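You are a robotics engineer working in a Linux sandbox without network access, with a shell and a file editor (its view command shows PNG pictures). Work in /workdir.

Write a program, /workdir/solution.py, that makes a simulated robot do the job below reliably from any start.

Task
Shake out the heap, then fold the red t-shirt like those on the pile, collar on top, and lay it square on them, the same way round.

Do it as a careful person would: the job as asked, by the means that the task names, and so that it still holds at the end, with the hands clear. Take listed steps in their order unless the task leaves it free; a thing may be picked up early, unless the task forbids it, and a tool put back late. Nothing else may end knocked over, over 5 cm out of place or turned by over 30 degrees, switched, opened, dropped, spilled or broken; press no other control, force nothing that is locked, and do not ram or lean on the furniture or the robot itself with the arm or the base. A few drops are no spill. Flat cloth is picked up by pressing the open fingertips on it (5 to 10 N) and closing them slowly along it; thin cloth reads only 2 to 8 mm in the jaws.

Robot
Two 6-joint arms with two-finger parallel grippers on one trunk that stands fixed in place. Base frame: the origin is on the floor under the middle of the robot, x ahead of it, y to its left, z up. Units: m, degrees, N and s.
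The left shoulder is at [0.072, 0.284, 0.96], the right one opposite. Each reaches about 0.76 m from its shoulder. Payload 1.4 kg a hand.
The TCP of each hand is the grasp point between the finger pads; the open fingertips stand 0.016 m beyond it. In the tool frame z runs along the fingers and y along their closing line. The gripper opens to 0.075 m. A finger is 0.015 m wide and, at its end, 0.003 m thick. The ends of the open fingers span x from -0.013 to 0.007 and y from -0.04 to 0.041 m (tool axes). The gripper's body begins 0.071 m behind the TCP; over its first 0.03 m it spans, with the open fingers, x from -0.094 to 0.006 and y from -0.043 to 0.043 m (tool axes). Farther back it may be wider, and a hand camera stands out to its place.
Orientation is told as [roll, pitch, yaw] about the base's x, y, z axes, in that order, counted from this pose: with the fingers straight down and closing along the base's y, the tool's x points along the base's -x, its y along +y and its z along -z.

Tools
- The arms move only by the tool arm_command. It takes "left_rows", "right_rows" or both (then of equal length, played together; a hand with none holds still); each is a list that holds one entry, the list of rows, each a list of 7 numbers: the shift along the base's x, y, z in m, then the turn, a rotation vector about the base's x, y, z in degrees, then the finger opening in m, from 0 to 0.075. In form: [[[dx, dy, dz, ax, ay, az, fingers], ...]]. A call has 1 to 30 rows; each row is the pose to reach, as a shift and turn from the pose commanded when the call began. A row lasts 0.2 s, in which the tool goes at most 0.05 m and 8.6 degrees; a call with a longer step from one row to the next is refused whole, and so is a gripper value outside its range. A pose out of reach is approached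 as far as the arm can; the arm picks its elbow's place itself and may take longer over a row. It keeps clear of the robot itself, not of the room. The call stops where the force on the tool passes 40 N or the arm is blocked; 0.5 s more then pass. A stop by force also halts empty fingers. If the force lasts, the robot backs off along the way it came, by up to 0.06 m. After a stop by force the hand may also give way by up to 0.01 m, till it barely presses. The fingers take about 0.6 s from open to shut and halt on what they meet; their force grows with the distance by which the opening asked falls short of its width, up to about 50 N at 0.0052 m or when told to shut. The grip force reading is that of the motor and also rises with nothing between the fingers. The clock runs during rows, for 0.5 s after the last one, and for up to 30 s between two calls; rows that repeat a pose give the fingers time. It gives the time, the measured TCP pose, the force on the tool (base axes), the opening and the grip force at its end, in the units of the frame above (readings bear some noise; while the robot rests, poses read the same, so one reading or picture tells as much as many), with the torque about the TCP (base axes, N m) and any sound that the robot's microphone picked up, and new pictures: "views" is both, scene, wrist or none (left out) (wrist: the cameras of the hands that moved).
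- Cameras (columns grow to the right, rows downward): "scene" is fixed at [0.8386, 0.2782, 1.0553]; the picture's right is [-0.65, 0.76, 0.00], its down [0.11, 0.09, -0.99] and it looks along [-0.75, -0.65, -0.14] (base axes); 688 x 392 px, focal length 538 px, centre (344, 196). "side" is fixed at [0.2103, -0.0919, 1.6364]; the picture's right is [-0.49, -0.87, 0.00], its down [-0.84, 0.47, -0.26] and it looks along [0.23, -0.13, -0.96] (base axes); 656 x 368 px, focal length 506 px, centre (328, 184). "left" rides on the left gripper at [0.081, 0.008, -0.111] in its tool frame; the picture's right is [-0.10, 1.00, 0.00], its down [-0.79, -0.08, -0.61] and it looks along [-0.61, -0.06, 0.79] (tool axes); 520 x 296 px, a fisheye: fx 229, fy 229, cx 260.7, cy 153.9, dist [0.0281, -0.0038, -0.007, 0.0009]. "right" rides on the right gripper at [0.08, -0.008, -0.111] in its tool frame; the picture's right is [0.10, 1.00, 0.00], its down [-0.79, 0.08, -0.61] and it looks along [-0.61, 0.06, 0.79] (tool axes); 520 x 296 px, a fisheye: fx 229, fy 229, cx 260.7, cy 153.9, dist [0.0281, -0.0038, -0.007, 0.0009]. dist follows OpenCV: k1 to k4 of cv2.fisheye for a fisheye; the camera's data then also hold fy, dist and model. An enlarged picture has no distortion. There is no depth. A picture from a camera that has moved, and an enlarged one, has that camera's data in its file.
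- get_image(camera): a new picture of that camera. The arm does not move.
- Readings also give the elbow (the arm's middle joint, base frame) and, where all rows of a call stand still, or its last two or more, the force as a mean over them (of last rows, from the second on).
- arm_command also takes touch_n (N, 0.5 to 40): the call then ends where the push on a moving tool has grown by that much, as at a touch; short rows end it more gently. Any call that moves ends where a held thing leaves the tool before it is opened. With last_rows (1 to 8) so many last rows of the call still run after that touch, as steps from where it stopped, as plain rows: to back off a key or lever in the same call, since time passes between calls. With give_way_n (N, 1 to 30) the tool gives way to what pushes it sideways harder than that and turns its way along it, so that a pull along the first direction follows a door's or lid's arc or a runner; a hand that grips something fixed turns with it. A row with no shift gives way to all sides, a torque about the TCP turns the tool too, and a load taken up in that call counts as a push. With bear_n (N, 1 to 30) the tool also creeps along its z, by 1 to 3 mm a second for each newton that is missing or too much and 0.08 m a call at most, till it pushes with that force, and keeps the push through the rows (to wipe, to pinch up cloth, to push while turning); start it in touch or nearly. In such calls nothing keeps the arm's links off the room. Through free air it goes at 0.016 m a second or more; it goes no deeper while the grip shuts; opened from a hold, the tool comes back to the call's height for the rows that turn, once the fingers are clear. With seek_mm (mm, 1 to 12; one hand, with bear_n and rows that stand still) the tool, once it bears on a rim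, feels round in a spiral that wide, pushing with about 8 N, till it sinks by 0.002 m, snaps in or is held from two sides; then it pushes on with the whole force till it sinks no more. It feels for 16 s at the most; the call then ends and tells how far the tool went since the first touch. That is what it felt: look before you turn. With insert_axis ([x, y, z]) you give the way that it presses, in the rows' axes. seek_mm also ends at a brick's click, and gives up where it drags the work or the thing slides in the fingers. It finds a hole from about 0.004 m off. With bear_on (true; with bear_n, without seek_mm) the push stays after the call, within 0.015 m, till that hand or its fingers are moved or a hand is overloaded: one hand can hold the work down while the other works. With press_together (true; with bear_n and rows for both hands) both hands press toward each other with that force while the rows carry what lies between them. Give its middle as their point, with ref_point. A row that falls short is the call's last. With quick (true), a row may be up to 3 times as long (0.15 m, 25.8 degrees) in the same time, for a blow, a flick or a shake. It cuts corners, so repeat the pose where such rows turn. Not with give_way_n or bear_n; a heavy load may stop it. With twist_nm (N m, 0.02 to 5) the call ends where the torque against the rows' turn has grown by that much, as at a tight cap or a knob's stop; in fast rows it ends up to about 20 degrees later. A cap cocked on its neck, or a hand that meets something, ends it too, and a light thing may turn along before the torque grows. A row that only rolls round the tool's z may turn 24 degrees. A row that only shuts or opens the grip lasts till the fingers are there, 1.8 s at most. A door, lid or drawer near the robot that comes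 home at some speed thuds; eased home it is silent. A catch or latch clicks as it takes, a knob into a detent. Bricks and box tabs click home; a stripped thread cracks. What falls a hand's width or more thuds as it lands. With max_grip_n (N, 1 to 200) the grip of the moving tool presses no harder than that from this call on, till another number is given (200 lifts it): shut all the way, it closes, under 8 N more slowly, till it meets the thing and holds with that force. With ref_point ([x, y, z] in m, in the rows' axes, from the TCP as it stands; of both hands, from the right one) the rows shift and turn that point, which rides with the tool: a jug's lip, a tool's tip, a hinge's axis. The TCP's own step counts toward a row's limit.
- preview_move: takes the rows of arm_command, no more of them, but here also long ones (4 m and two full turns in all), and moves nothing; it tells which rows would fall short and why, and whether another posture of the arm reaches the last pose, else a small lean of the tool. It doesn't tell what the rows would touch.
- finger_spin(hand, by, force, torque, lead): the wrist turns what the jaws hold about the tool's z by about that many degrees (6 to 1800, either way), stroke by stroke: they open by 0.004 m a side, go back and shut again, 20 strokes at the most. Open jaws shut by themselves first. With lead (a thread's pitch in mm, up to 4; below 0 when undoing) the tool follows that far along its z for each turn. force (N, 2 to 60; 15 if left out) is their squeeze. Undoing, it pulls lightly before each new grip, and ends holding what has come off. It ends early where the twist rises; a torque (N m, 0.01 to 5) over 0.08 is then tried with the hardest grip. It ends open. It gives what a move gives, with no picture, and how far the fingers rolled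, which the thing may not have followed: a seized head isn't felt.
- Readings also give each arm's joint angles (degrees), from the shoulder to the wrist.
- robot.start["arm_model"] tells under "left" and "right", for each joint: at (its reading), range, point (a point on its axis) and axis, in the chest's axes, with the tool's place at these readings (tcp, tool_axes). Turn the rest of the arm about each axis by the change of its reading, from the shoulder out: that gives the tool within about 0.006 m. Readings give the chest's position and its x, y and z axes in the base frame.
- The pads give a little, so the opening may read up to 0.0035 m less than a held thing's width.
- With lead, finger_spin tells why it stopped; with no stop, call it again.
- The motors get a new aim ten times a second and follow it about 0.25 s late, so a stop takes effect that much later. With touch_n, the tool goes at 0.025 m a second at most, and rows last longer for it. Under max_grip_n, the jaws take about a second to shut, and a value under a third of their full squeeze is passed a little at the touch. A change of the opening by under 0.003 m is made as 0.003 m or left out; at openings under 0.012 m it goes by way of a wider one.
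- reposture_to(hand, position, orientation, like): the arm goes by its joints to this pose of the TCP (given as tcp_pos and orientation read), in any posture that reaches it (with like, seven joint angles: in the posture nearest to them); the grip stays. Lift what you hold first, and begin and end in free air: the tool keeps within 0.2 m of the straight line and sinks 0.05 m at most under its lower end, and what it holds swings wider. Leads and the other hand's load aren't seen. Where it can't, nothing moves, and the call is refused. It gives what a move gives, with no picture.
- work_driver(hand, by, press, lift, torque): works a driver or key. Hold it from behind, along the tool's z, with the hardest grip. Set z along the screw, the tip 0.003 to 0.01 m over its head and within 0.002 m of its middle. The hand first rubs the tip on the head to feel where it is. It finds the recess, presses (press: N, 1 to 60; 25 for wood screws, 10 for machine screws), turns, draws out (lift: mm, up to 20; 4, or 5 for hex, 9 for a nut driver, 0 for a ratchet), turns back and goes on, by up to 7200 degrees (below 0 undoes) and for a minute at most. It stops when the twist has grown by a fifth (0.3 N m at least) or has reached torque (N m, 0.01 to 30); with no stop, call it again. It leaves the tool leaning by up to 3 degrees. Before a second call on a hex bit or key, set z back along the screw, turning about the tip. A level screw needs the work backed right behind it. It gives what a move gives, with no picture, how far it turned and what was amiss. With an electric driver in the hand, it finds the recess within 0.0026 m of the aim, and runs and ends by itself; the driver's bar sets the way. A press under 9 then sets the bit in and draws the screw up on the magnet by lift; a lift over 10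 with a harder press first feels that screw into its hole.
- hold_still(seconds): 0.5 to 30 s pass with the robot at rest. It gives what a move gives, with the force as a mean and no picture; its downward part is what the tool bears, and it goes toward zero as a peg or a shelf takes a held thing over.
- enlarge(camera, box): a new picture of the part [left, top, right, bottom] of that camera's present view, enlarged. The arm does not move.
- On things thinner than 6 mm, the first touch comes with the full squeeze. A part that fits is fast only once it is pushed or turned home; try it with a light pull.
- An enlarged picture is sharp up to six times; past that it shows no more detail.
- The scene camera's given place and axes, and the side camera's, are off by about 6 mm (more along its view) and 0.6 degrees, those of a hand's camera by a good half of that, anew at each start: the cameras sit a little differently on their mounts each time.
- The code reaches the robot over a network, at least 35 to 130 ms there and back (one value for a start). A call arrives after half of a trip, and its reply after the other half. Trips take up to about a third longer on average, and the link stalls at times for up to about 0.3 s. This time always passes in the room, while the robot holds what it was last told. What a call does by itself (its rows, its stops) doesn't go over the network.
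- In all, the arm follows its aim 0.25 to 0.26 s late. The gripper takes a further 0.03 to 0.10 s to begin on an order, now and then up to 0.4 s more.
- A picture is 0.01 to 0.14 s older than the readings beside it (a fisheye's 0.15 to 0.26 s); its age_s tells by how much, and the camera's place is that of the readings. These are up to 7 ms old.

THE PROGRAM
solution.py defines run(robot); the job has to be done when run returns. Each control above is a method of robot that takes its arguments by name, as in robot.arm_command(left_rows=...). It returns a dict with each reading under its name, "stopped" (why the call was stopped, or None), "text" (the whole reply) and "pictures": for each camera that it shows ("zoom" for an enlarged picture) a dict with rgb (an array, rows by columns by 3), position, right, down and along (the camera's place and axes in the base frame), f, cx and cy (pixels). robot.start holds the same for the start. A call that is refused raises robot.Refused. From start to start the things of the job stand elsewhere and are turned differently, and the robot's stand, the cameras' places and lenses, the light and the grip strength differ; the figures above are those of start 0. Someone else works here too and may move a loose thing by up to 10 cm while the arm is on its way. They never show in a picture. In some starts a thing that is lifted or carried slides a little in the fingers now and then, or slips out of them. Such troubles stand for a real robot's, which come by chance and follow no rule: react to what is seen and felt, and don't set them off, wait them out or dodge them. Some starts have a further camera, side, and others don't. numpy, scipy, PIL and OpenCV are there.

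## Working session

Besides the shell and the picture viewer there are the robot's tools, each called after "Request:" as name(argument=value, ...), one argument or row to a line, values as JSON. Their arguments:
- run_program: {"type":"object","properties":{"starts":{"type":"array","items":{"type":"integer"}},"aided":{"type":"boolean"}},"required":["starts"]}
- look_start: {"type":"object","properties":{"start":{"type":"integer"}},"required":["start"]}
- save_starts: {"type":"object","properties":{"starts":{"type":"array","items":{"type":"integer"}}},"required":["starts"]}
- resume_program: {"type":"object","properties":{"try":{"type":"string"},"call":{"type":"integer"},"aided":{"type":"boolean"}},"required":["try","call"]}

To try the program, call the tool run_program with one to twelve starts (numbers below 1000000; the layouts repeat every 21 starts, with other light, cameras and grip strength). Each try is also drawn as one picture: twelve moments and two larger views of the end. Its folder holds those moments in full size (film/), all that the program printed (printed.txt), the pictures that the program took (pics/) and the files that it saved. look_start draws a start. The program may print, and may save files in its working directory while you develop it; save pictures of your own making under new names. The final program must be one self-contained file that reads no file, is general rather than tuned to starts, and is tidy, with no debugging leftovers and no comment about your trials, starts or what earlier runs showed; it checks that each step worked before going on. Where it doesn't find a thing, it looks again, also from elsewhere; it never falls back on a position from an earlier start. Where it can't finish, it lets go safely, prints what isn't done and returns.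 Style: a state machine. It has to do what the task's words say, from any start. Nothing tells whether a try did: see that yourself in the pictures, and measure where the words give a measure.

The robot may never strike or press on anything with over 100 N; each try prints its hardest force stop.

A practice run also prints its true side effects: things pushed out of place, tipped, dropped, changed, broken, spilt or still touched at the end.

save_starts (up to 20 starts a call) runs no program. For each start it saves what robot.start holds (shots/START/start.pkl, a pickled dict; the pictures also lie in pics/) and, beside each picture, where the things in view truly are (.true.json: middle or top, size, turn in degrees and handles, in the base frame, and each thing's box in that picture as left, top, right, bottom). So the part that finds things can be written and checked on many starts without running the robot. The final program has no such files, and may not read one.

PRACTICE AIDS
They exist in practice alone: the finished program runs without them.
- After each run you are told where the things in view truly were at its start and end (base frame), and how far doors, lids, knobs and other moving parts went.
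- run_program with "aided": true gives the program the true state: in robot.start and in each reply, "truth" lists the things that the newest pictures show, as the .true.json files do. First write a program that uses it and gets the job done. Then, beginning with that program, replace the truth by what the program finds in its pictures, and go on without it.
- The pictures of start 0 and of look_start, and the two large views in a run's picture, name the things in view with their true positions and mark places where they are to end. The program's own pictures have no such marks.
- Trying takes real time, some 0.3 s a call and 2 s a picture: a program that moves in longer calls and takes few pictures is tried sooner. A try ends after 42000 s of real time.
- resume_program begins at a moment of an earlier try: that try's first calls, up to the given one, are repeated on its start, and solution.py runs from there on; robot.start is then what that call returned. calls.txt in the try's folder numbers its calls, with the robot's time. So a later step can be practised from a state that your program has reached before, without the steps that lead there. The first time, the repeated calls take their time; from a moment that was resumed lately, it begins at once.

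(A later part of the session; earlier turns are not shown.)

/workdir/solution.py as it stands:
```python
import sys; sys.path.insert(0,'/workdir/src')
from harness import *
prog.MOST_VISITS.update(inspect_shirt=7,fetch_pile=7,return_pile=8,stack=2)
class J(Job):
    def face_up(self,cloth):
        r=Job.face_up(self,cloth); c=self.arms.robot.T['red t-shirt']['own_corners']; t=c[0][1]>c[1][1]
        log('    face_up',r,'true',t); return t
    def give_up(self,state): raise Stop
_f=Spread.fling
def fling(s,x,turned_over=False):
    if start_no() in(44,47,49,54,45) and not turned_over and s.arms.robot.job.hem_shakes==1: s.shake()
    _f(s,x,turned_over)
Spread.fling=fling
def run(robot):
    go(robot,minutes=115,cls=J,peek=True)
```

View /workdir/view/a.jpg

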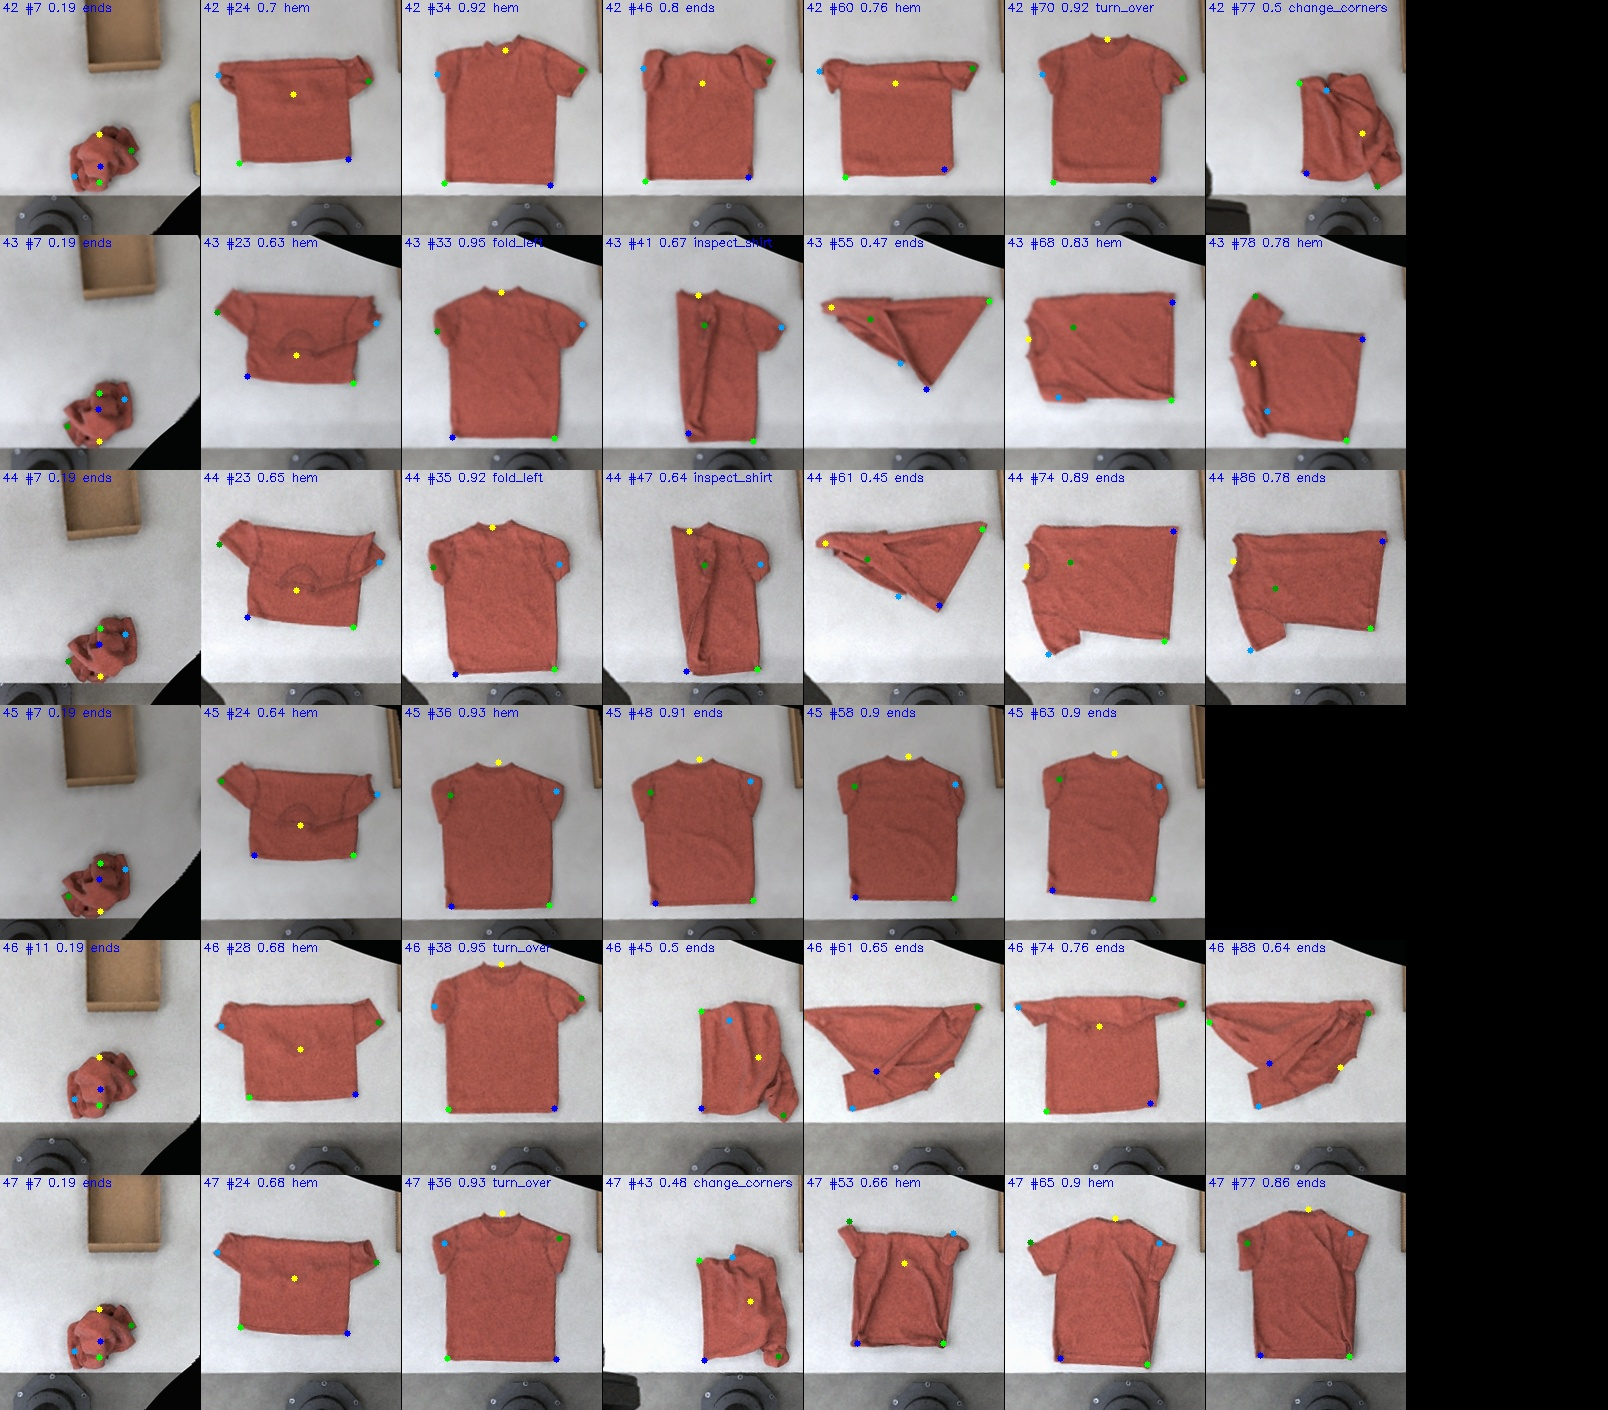

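```bash
cd /workdir; python3 seq.py 028 49,50,52,54,55,60 8; for s in 42 43 44 45 46 47 49 50 52 54 55 60; do echo "-- $s"; grep -E 'flaw|neckline|face_up|starting|^[a-z_]+: |CRASH|Trace' runs/028_start$s/log.txt | sed 's/np.float64//g; s/neckline.*->/N/; s/  */ /g' | cut -c1-150; done
```

```text
-- 42
 flaw Frame([0.403 0.012 2.948]) half 0.159 neck [ 0.282 -0.004] sleeves [(0.209), (0.235)] it lies in creases
 flaw Frame([ 0.34 0.007 -1.641]) half 0.157 neck [ 0.399 -0.014] sleeves [(0.191), (0.244)] it lies in creases
 flaw Frame([ 0.351 0.008 -0.174]) half 0.154 neck [ 0.36 -0.035] sleeves [(0.165), (0.217)] it lies in creases
 flaw Frame([0.362 0.017 0.889]) half 0.159 neck [ 0.313 -0.014] sleeves [(0.214), (0.236)] it lies in creases
 flaw Frame([ 0.341 -0.004 -0.936]) half 0.155 neck [ 0.414 -0.004] sleeves [(0.2), (0.229)] None
 N 9.517253
 face_up True true True
-- 43
 flaw Frame([ 0.444 -0. -3.033]) half 0.157 neck [ 0.24 -0.008] sleeves [(0.231), (0.2)] it lies in creases
 flaw Frame([ 0.284 -0.01 -0.196]) half 0.156 neck [0.42 0.012] sleeves [(0.206), (0.233)] None
 N 3.5574944
 face_up False true False
starting over: a side is not folded straight
 flaw Frame([0.394 0.004 0.879]) half 0.206 neck [ 0.292 -0.003] sleeves [(0.216), (0.209)] it lies in creases
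 flaw Frame([ 0.292 0.039 -7.429]) half 0.169 neck [0.334 0.034] sleeves [(0.208), (0.169)] it lies in creases
-- 44
 flaw Frame([ 0.427 -0.002 -5.513]) half 0.160 neck [0.252 0.003] sleeves [(0.25), (0.212)] it lies in creases
 flaw Frame([ 0.285 -0.006 2.082]) half 0.158 neck [0.422 0.008] sleeves [(0.204), (0.202)] None
 N 4.033353
 face_up False true False
fold_left: the shirt is not where it was seen
starting over: a side is not folded straight
inspect_shirt: the right hand caught no cloth
-- 45
 flaw Frame([ 0.423 -0.009 -0.149]) half 0.155 neck [0.251 0.055] sleeves [(0.247), (0.193)] it lies in creases
 flaw Frame([0.28 0.006 1.135]) half 0.155 neck [0.407 0.005] sleeves [(0.188), (0.192)] it lies in creases
 flaw Frame([0.292 0.001 1.968]) half 0.153 neck [0.405 0.006] sleeves [(0.189), (0.184)] it lies in creases
inspect_shirt: the left hand caught no cloth
 flaw Frame([ 0.299 -0.004 2.486]) half 0.155 neck [ 0.4 -0.002] sleeves [(0.189), (0.184)] it lies in creases
inspect_shirt: the left hand caught no cloth
 flaw Frame([ 0.305 0.002 -0.472]) half 0.155 neck [ 0.402 -0.002] sleeves [(0.189), (0.177)] it lies in creases
inspect_shirt: the left hand caught no cloth
 flaw Frame([ 0.313 0.015 -4.225]) half 0.155 neck [0.401 0.001] sleeves [(0.189), (0.179)] it lies in creases
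-- 46
 flaw Frame([ 0.407 -0.004 1.979]) half 0.161 neck [0.264 0.018] sleeves [(0.232), (0.235)] it lies in creases
 flaw Frame([ 0.37 -0.005 0.701]) half 0.160 neck [ 0.421 -0.003] sleeves [(0.201), (0.239)] None
 N 9.59792
 face_up True true True
inspect_shirt: stopped in row 28 (right hand): the force on the tool passed its limit at 40 N (the readings are from after the stop); the commanded po
-- 47
 flaw Frame([ 0.412 0.021 -2.799]) half 0.156 neck [0.259 0.028] sleeves [(0.23), (0.227)] it lies in creases
 flaw Frame([ 0.332 0.003 -0.787]) half 0.156 neck [0.41 0.002] sleeves [(0.199), (0.197)] None
 N 10.940118
 face_up True true True
 flaw Frame([ 0.375 0.008 -1.843]) half 0.139 neck [0.31 0.014] sleeves [(0.188), (0.186)] it lies in creases
 flaw Frame([ 0.321 0.004 -3.429]) half 0.147 neck [0.408 0.005] sleeves [(0.235), (0.188)] it lies in creases
 flaw Frame([ 0.34 0.004 -0.517]) half 0.145 neck [0.411 0.007] sleeves [(0.195), (0.181)] it lies in creases
-- 49
 flaw Frame([ 0.403 0.002 -4.545]) half 0.160 neck [ 0.278 -0.002] sleeves [(0.221), (0.239)] it lies in creases
 flaw Frame([ 0.271 -0.019 1.831]) half 0.156 neck [ 0.423 -0.005] sleeves [(0.2), (0.197)] None
 N 10.770949
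 face_up True true True
 flaw Frame([ 0.373 -0.001 -6.784]) half 0.157 neck [ 0.33 -0.043] sleeves [(0.206), (0.193)] it lies in creases
 flaw Frame([ 0.268 -0.029 -2.433]) half 0.145 neck [0.401 0.006] sleeves [(0.178), (0.182)] it lies in creases
 flaw Frame([ 0.281 -0.019 -0.704]) half 0.142 neck [ 0.413 -0.016] sleeves [(0.179), (0.173)] it lies in creases
-- 50
inspect_shirt: left hand out of reach, approached as far as the arm can: row 1 (row 1: the arm would meet the robot's body; short by 0.003 m and 0.0 d
 flaw Frame([ 0.425 -0.01 -0.212]) half 0.157 neck [0.24 0.009] sleeves [(0.239), (0.201)] it lies in creases
 flaw Frame([0.27 0.003 1.173]) half 0.155 neck [0.406 0.005] sleeves [(0.197), (0.237)] it lies in creases
 flaw Frame([0.265 0.006 0.822]) half 0.155 neck [0.406 0.003] sleeves [(0.2), (0.189)] it lies in creases
 flaw Frame([ 0.314 -0.018 3.63 ]) half 0.156 neck [0.406 0.002] sleeves [(0.215), (0.224)] it lies in creases
 flaw Frame([ 0.271 0. -0.239]) half 0.154 neck [0.406 0.006] sleeves [(0.2), (0.2)] it lies in creases
-- 52
 flaw Frame([ 0.444 -0.004 1.691]) half 0.156 neck [0.243 0.018] sleeves [(0.249), (0.203)] it lies in creases
 flaw Frame([ 0.383 -0.003 1.636]) half 0.155 neck [0.408 0.01 ] sleeves [(0.202), (0.234)] None
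 N 3.7741878
 face_up False true False
fold_right: right hand out of reach, approached as far as the arm can: row 11 (row 11: the arm would meet the other arm; short by 0.029 m and 2.0 degr
fold_right: left hand out of reach, approached as far as the arm can: row 2 (row 2: the arm would meet the other arm; short by 0.006 m and 1.0 degrees
starting over: a sleeve is turned in
inspect_shirt: right hand out of reach, approached as far as the arm can: row 16 (row 16: joint 4 at its end (1 is at the shoulder); short by 0.034 m 
-- 54
park_tray: the fingers missed the tray's wall
 flaw Frame([ 0.41 -0.012 -3.103]) half 0.161 neck [0.295 0.015] sleeves [(0.221), (0.174)] it lies in creases
 flaw Frame([ 0.275 -0.018 4.404]) half 0.159 neck [0.422 0.023] sleeves [(0.219), (0.231)] it lies askew
 flaw Frame([ 0.275 -0.014 1.142]) half 0.159 neck [0.429 0.014] sleeves [(0.246), (0.191)] None
 N 4.623582
 face_up True true False
fold_left: the shirt is not where it was seen
starting over: a side is not folded straight
inspect_shirt: the right hand caught no cloth
-- 55
 flaw Frame([0.406 0.01 6.041]) half 0.159 neck [ 0.256 -0.002] sleeves [(0.236), (0.23)] it lies in creases
 flaw Frame([ 0.28 -0.004 2.465]) half 0.158 neck [ 0.414 -0.008] sleeves [(0.194), (0.239)] None
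 N 10.531687
 face_up True true True
 flaw Frame([ 0.352 0.016 -10.97 ]) half 0.152 neck [ 0.333 -0.024] sleeves [(0.2), (0.168)] it lies in creases
 flaw Frame([ 0.267 -0.013 -6.401]) half 0.151 neck [0.395 0.01 ] sleeves [(0.191), (0.167)] it lies in creases
 flaw Frame([ 0.272 0.008 -9.085]) half 0.157 neck [0.411 0.002] sleeves [(0.249), (0.165)] None
 N 5.7440333
 face_up False true False
-- 60
 flaw Frame([ 0.463 -0.001 0.269]) half 0.157 neck [0.243 0.001] sleeves [(0.223), (0.215)] it lies in creases
 flaw Frame([ 0.424 0.007 -0.518]) half 0.153 neck [0.397 0.003] sleeves [(0.195), (0.201)] it lies in creases
 flaw Frame([ 0.426 0.002 -0.921]) half 0.151 neck [ 0.395 -0.001] sleeves [(0.196), (0.184)] it lies in creases
 flaw Frame([ 0.476 0.002 -0.35 ]) half 0.155 neck [ 0.236 -0.015] sleeves [(0.201), (0.201)] it lies in creases
 flaw Frame([ 0.425 0.007 -1.536]) half 0.155 neck [ 0.398 -0.003] sleeves [(0.195), (0.194)] it lies in creases
 flaw Frame([ 0.421 -0.001 -0.037]) half 0.153 neck [ 0.397 -0.005] sleeves [(0.191), (0.189)] it lies in creases
inspect_shirt: the left hand caught no cloth
```

View /workdir/view/a.jpg

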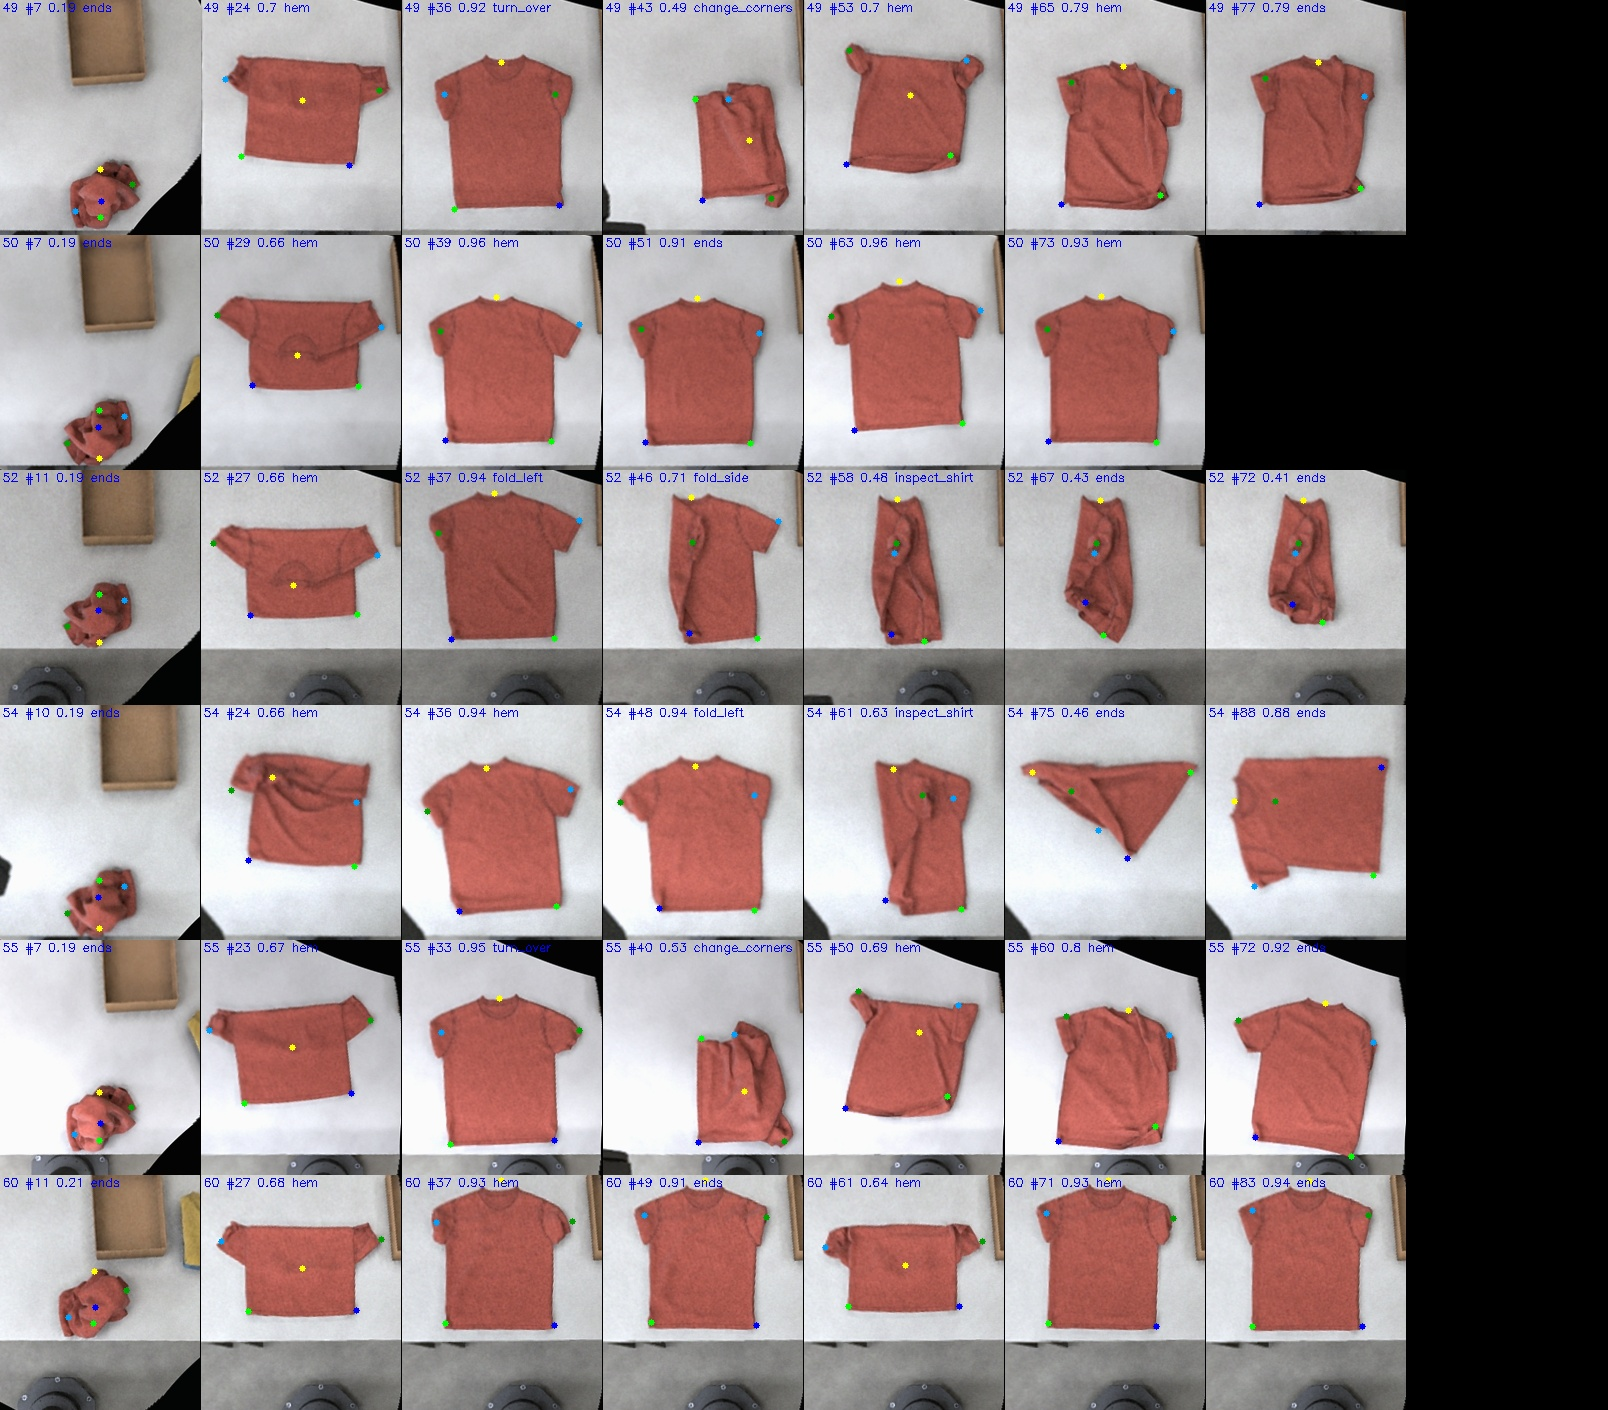

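```bash
cd /workdir; python3 tops.py -w .25 -p .00125 -c 4 028_start43:33,41 028_start44:35,47 028_start52:37,46 028_start54:48,61 016_start13:5,10 015_start13:5,10; grep -A14 '== fold_left' runs/028_start43/log.txt | cut -c1-210; grep 'fold_left' -A4 runs/028_start44/log.txt | grep -v truth| cut -c1-200 | head -20
```

```text
== fold_left call 34 t 102 min 23
#35 t103.6 4s | r [ 0.356 -0.044  1.346] F[-2 -1 -4] w0.0 g44 
     truth red [0.506, -0.006, 0.744] [[0.279, -0.155, 0.749], [0.284, 0.143, 0.745], [0.59, 0.187, 0.741], [0.611, -0.234, 0.743]] [0.704, 0.0, 0.742] 0.95 0.771
    find_cloth . . -> area 0.140 len 0.432 hem 0.88
  > fold_side . . Frame([ 0.283 -0.014  1.885]) left
#36 t110.5 16s | l [0.602 0.177 0.81 ] F[-10   2   1] w35.0 g0 | r [0.291 0.118 0.809] F[-2 -3  0] w35.0 g0 
#37 t111.5 4s | l [0.602 0.177 0.81 ] F[-4  0 -1] w35.0 g0 | r [0.291 0.118 0.809] F[-1 -3  1] w35.0 g0 
     truth red [0.506, -0.006, 0.744] [[0.279, -0.155, 0.749], [0.284, 0.143, 0.745], [0.59, 0.187, 0.741], [0.611, -0.234, 0.743]] [0.704, 0.0, 0.742] 0.95 0.771
    offset left [0.611 0.179 0.742] [0.004 0.004]
    offset right [0.3   0.131 0.742] None
#38 t113.6 37s | l [0.614 0.18  0.762] F[0 0 3] w35.0 g0 | r [0.3   0.135 0.764] F[-2 -4  5] w35.0 g0 
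#39 t116.6 99s | l [0.611 0.18  0.764] F[ 7 -2 -1] w4.6 g10 | r [0.299 0.128 0.766] F[ 3  4 -1] w3.5 g57 
#40 t123.3 134s | l [0.375 0.232 0.918] F[-2  0 -1] w25.5 g0 | r [ 0.316 -0.212  0.896] F[ 0  0 -2] w25.5 g0 
== fold_right call 40 t 123 min 28
#41 t128.5 13s | l [0.376 0.354 1.205] F[ 0 -2  0] w0.0 g43 | r [ 0.358 -0.043  1.344] F[1 0 2] w0.0 g42 
== fold_left call 36 t 107 min 27
#37 t108.4 5s | r [ 0.349 -0.034  1.343] F[-1  0 -2] w0.0 g40 
    find_cloth . . -> area 0.140 len 0.440 hem 0.83
  > fold_side . . Frame([ 0.285 -0.008  3.507]) left
--
fold_left: the shirt is not where it was seen
#40 t118.6 6s | l [0.578 0.196 0.908] F[6 0 0] w29.9 g0 | r [0.282 0.099 0.905] F[-1  0 -2] w29.9 g0 
== fold_left call 40 t 119 min 27
#41 t122.4 9s | l [0.376 0.357 1.208] F[3 0 3] w0.0 g40 | r [ 0.351 -0.033  1.344] F[0 2 4] w0.0 g40 
    find_cloth . . -> area 0.140 len 0.442 hem 0.85
  > fold_side . . Frame([ 0.285 -0.012  3.855]) left
```

View /workdir/view/a.jpg

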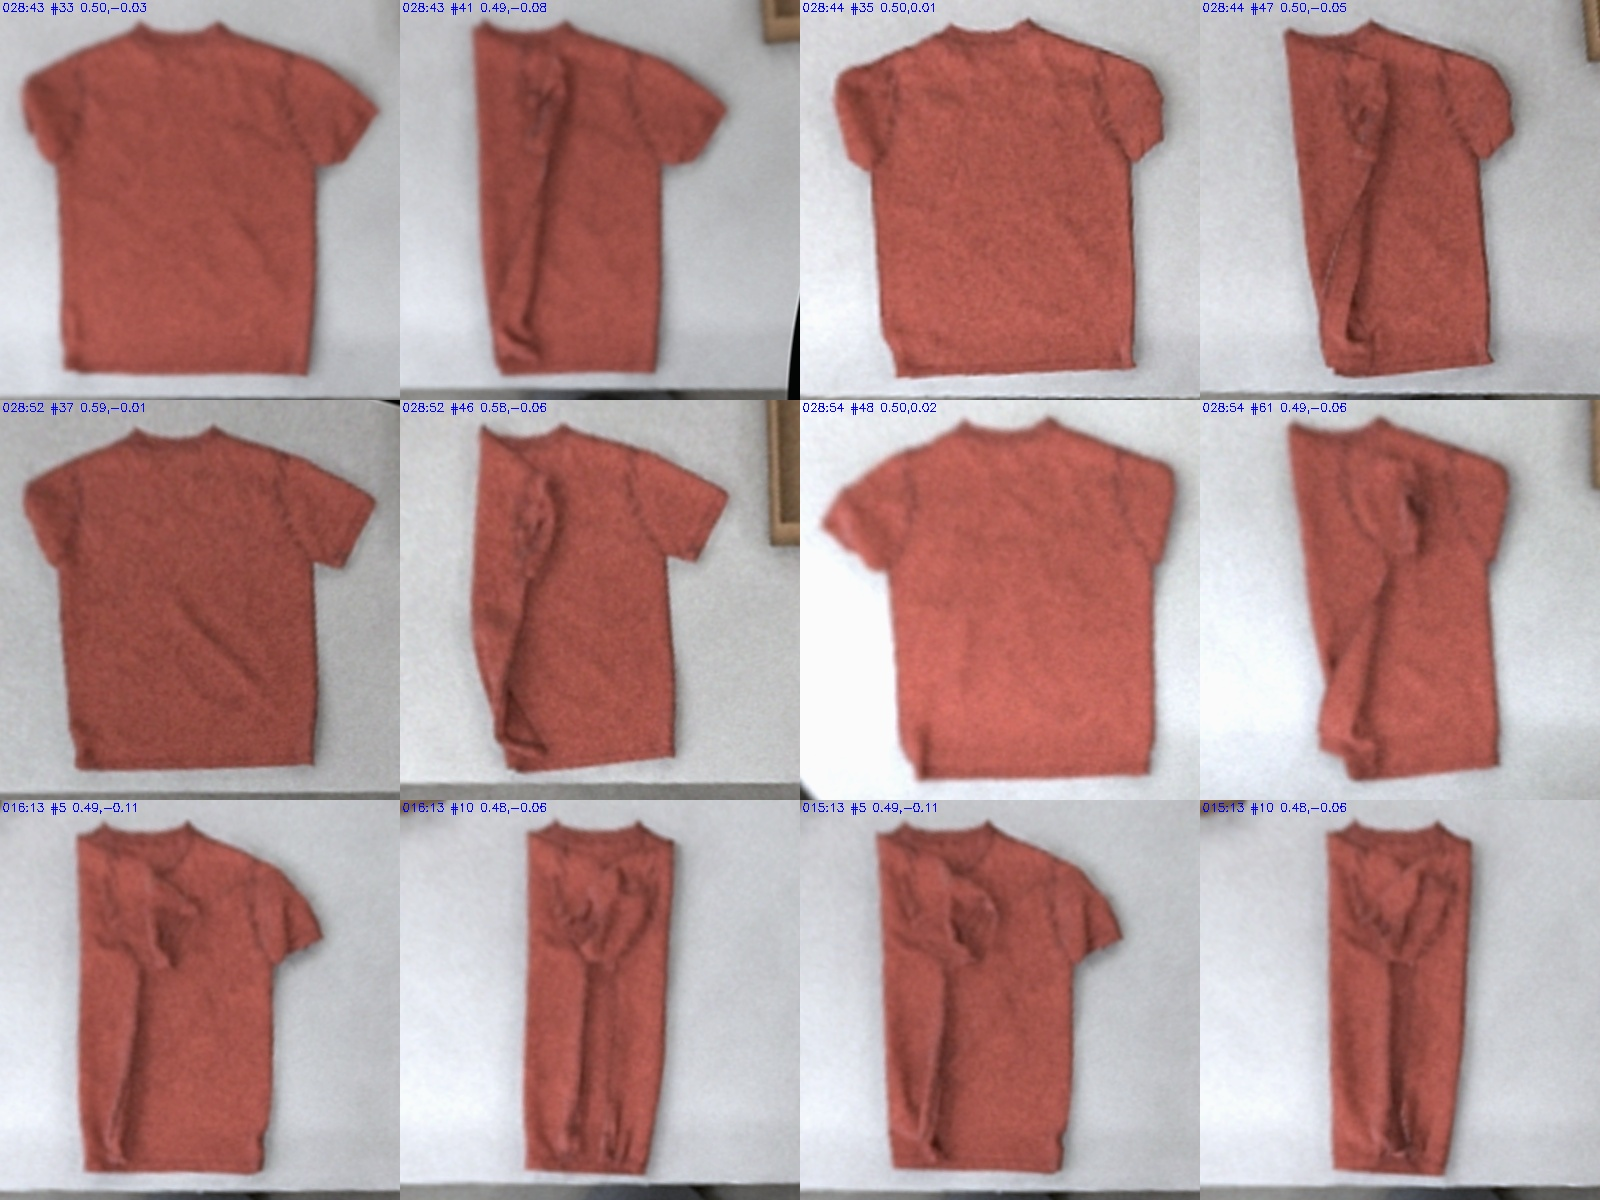

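```bash
cd /workdir; cut -c1-230 runs/016_start13/solution.py | head -40; grep -n "def side\|def fold" -A22 exp/e_common_016.py | cut -c1-220 | head -60; head -12 runs/016_start13/log.txt | cut -c1-230
```

```text
import sys; sys.path.insert(0,'/workdir/src')
from e_common import *
def run(robot):
    C=Ctx(robot); A=C.A; F=Frame(.285,-.051,-.9)
    fold_side(A,F,'left',(.315,.208),(.018,.148)); o=C.look(); p=sleeve_point(o,F,'right'); log('sleeve',p)
    l=F.local(o); q=l[l[:,0]<.1]; hem=np.array([np.percentile(q[q[:,1]<-.1,0],10)+.016,-np.percentile(q[:,1],5)-.011]); log('hem',hem)
    fold_side(A,F,'right',p,hem)
    o=C.look(); F,half=body(o,F,.09)
    G=half_fold(A,F,max(half,.08)); o=C.look(); K=pack_frame(o,G)
    pick(A,K); hang(A,K); flip(A); lay(A,C.pile); C.look(pile=True)
24:def fold(A,F,h,u,v,W=.088):
25-    s=SIDE[h]; miss=pinch(A,{h:fingertips_at(h,at_height(F.world([u,s*v]),.742),F.angle,15)},opening=.035,lift=.012); log('miss',miss)
26-    r=v-W; P=A.path(h)
27-    for a in(50,90,130,165): P.to({h:reach(h,at_height(F.world([u,s*(W+r*np.cos(np.radians(a)))]),.752+.65*r*np.sin(np.radians(a))),F.angle,25)},step=.035)
28-    P.to({h:reach(h,at_height(F.world([u,s*(W-r+.003)]),.756),F.angle,25)})
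29-    P.by(.001*UP,opening=.025).by(.001*UP,rows=2).by([-.004,-s*.016,.006]).by([-.02,0,.05],step=.03).by([-.03,s*.15,.02]).run()
30-def half_fold(A,F,half,end=.39,home=.225):
31-    def two(F,u,z,t=0): return {h:crosswise(h,at_height(F.world([u,SIDE[h]*(half-inset)]),z),F.angle,psi*SIDE[h],t) for h in HANDS}
32-    inset,psi=.016,20
33-    P=A.path().fingers(.035); P.to({h:(p+[0,SIDE[h]*.05,.02],R) for h,(p,R) in two(F,.012,.80).items()},by_joints=True).run()
34-    log('miss',pinch(A,two(F,.012,.742),opening=.035,lift=.015)); P=A.path()
35-    G=Frame(*F.world([min(home-F.origin[0],0),0]),F.angle); P.to(two(G,.012,.765),step=.03)
36-    for f,z,t in((.08,.83,0),(.25,.89,-10),(.5,.915,-20),(.78,.87,-30),(.93,.81,-30),(1,.78,-30)): P.to(two(G,.012+f*(end-.012),z,t),step=.04)
37-    P.by(.001*UP,opening=.03).by(.001*UP,rows=2).to(two(G,end+.025,.795,-30)).by(.06*UP)
38-    P.to({h:(P.at[h][0]+[-.08,SIDE[h]*.08,.03],P.at[h][1]) for h in HANDS}); P.run(); return G
39-def pack_frame(o,G):
40-    l=G.local(o); mid=l[abs(l[:,1]-np.median(l[:,1]))<.05]; u0=np.percentile(mid[:,0],5); band=l[(l[:,0]>u0+.03)&(l[:,0]<u0+.09)]; v0=(band[:,1].max()+band[:,1].min())/2
41-    log('pack',u0,v0,'len',l[:,0].max()-u0,'wid',np.ptp(band[:,1]),np.ptp(l[:,1])); return Frame(*G.world([u0,v0]),G.angle)
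42-def pick(A,K,psi=38,phi=35,op=.065,deep=.012):
43-    R=rz(K.angle)@ry(-phi)@tool(90,psi); n=rz(K.angle)@ry(-phi)@np.array([1.,0,0])
44-    def at(u,z,o): return {'right':(at_height(K.world([u,0]),z)+n*(o/2+.002)-FINGERTIP*R[:,2],R)}
45-    P=A.path().fingers(op,['right']); P.to({**at(-.02,.81,op),'left':forward('left',[20,-10,100,82,90,0])},by_joints=True).to(at(-.02,.755,op),step=.02).to(at(-.02,.735,op),rows=3).to(at(deep,.735,op),step=.015).run(v
46-    P=A.path('right'); P.to(at(deep,.736,.016),opening=.016,rows=4).to(at(deep,.738,.006),opening=0.).by(.003*UP,rows=3).run(views='both')
--
72:def fold_side(A,F,h,sleeve,hem,W=.088):
73-    s=SIDE[h]; o=HANDS[1-HANDS.index(h)]
74-    def at(a,dz=0,more=0):
75-        c,n=np.cos(np.radians(a)),np.sin(np.radians(a)); f=lambda p,W=W:at_height(F.world([p[0],s*(W+(p[1]-W)*c-more)]),.742+dz+.7*(p[1]-W)*n)
76-        return {h:reach(h,f(sleeve),F.angle,15 if a==0 else 25),o:fingertips_at(o,f(hem,hem[1]-.05),F.angle+s*(58+a/15),5,28+a/20)}
77-    P=A.path().fingers(.035); P.to({h:at(0,.08)[h],o:leaning(o,at_height(F.world([.02,-s*.15]),.88),0,0)},by_joints=True).to(at(0,.06),by_joints=True)
78-    P.run()
79-    log('miss',pinch(A,at(0),opening=.035,lift=.012)); P=A.path()
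80-    for a in(50,90,130,165): P.to(at(a,.01),step=.035)
81-    P.to(at(180,.012,-.003)); P.by(.001*UP,opening=.025).by(.001*UP,rows=2).to(at(180,.02,.013)).by([-.01,0,.05],step=.03)
82-    P.to({o:leaning(o,at_height(F.world([.03,-s*.22]),.9),0,0),h:leaning(h,at_height(F.world([.22,s*.1]),.9),0,20)},by_joints=True)
83-    P.to({h:leaning(h,at_height(F.world([.1,s*.24]),.9),0,0)},by_joints=True); P.run()
#1 t113.5 22s | l [0.595 0.153 0.824] F[-2  0 -1] w35.2 g0 | r [0.298 0.085 0.822] F[-1 -3  1] w35.2 g0 
#2 t118.0 91s | l [0.591 0.151 0.76 ] F[ 2 -1 -2] w2.4 g51 | r [0.3   0.088 0.764] F[ 1  1 -3] w3.6 g6 
miss []
#3 t124.9 58s | l [0.466 0.106 0.899] F[ 6 -3  1] w25.2 g0 | r [ 0.308 -0.27   0.898] F[ 0  0 -1] w24.8 g0 
#4 t126.1 2s | l [0.388 0.185 0.9  ] F[ 5 -3  0] w25.2 g0 | r [ 0.308 -0.27   0.898] F[ 0  0 -2] w24.8 g0 
#5 t131.3 10s | l [0.371 0.354 1.209] F[ 0  0 -3] w0.0 g40 | r [ 0.311 -0.12   1.335] F[ 1  0 -2] w0.0 g39 
     truth [[0.289, -0.004, 0.761], [0.275, -0.189, 0.751], [0.568, -0.25, 0.741], [0.597, -0.095, 0.762]] [0.696, -0.046, 0.742] 0.69 0.776
area 0.102022
sleeve [0.299 0.193]
hem [0.005 0.138]
#7 t138.3 11s | l [ 0.278 -0.182  0.821] F[-4  8  0] w35.2 g0 | r [ 0.576 -0.248  0.827] F[6 1 1] w35.2 g0 
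#8 t142.7 48s | l [ 0.281 -0.186  0.765] F[ 1 -7 -3] w2.4 g51 | r [ 0.575 -0.247  0.768] F[ 3  1 -3] w3.6 g6 
```

```bash
cd /workdir; ls; ls src; wc -l src/p*.py; ls /tmp/*.py /tmp/src_* 2>/dev/null | head -50; ls runs | tail -15; nproc; free -g
```

```text
build.py
calib_an.py
coll.py
ed.py
exp
fake.py
hand_masks.pkl
layouts.py
mont.py
pics
res.py
runs
seq.py
shots
show.py
solution.py
src
start0
top.py
tops.py
view
vs2.py
vsearch.py
__pycache__
base.py
dev.py
e_common.py
harness.py
p1_geom.py
p2_arms.py
p3_cam.py
p4_things.py
p5_shirt.py
p6_moves.py
p7_slide.py
p8_job.py
prog.py
   162 src/p1_geom.py
   130 src/p2_arms.py
   269 src/p3_cam.py
   115 src/p4_things.py
   165 src/p5_shirt.py
   255 src/p6_moves.py
   184 src/p7_slide.py
   366 src/p8_job.py
  1646 src/prog.py
  3292 total
/tmp/a.py
/tmp/c1.py
/tmp/c2.py
/tmp/edit1.py
/tmp/f1.py
/tmp/fit.py
/tmp/k1.py
/tmp/k2.py
/tmp/k3.py
/tmp/k4.py
/tmp/k5.py
/tmp/o1.py
/tmp/o2.py
/tmp/o3.py
/tmp/p6_old.py
/tmp/t.py
/tmp/t1.py
/tmp/t2.py
/tmp/t3.py
/tmp/t4.py
/tmp/t5.py
/tmp/t6.py
/tmp/t7.py
/tmp/t8.py
/tmp/v.py
/tmp/v1.py

/tmp/src_026:
__pycache__
base.py
dev.py
e_common.py
harness.py
p1_geom.py
p2_arms.py
p3_cam.py
p4_things.py
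p5_shirt.py
p6_moves.py
p7_slide.py
p8_job.py
prog.py

/tmp/src_027:
__pycache__
base.py
dev.py
e_common.py
harness.py
p1_geom.py
027_start34
027_start35
027_start39
028_start42
028_start43
028_start44
028_start45
028_start46
028_start47
028_start49
028_start50
028_start52
028_start54
028_start55
028_start60
2
               total        used        free      shared  buff/cache   available
Mem:               3           0           3           0           0           3
Swap:              0           0           0
```

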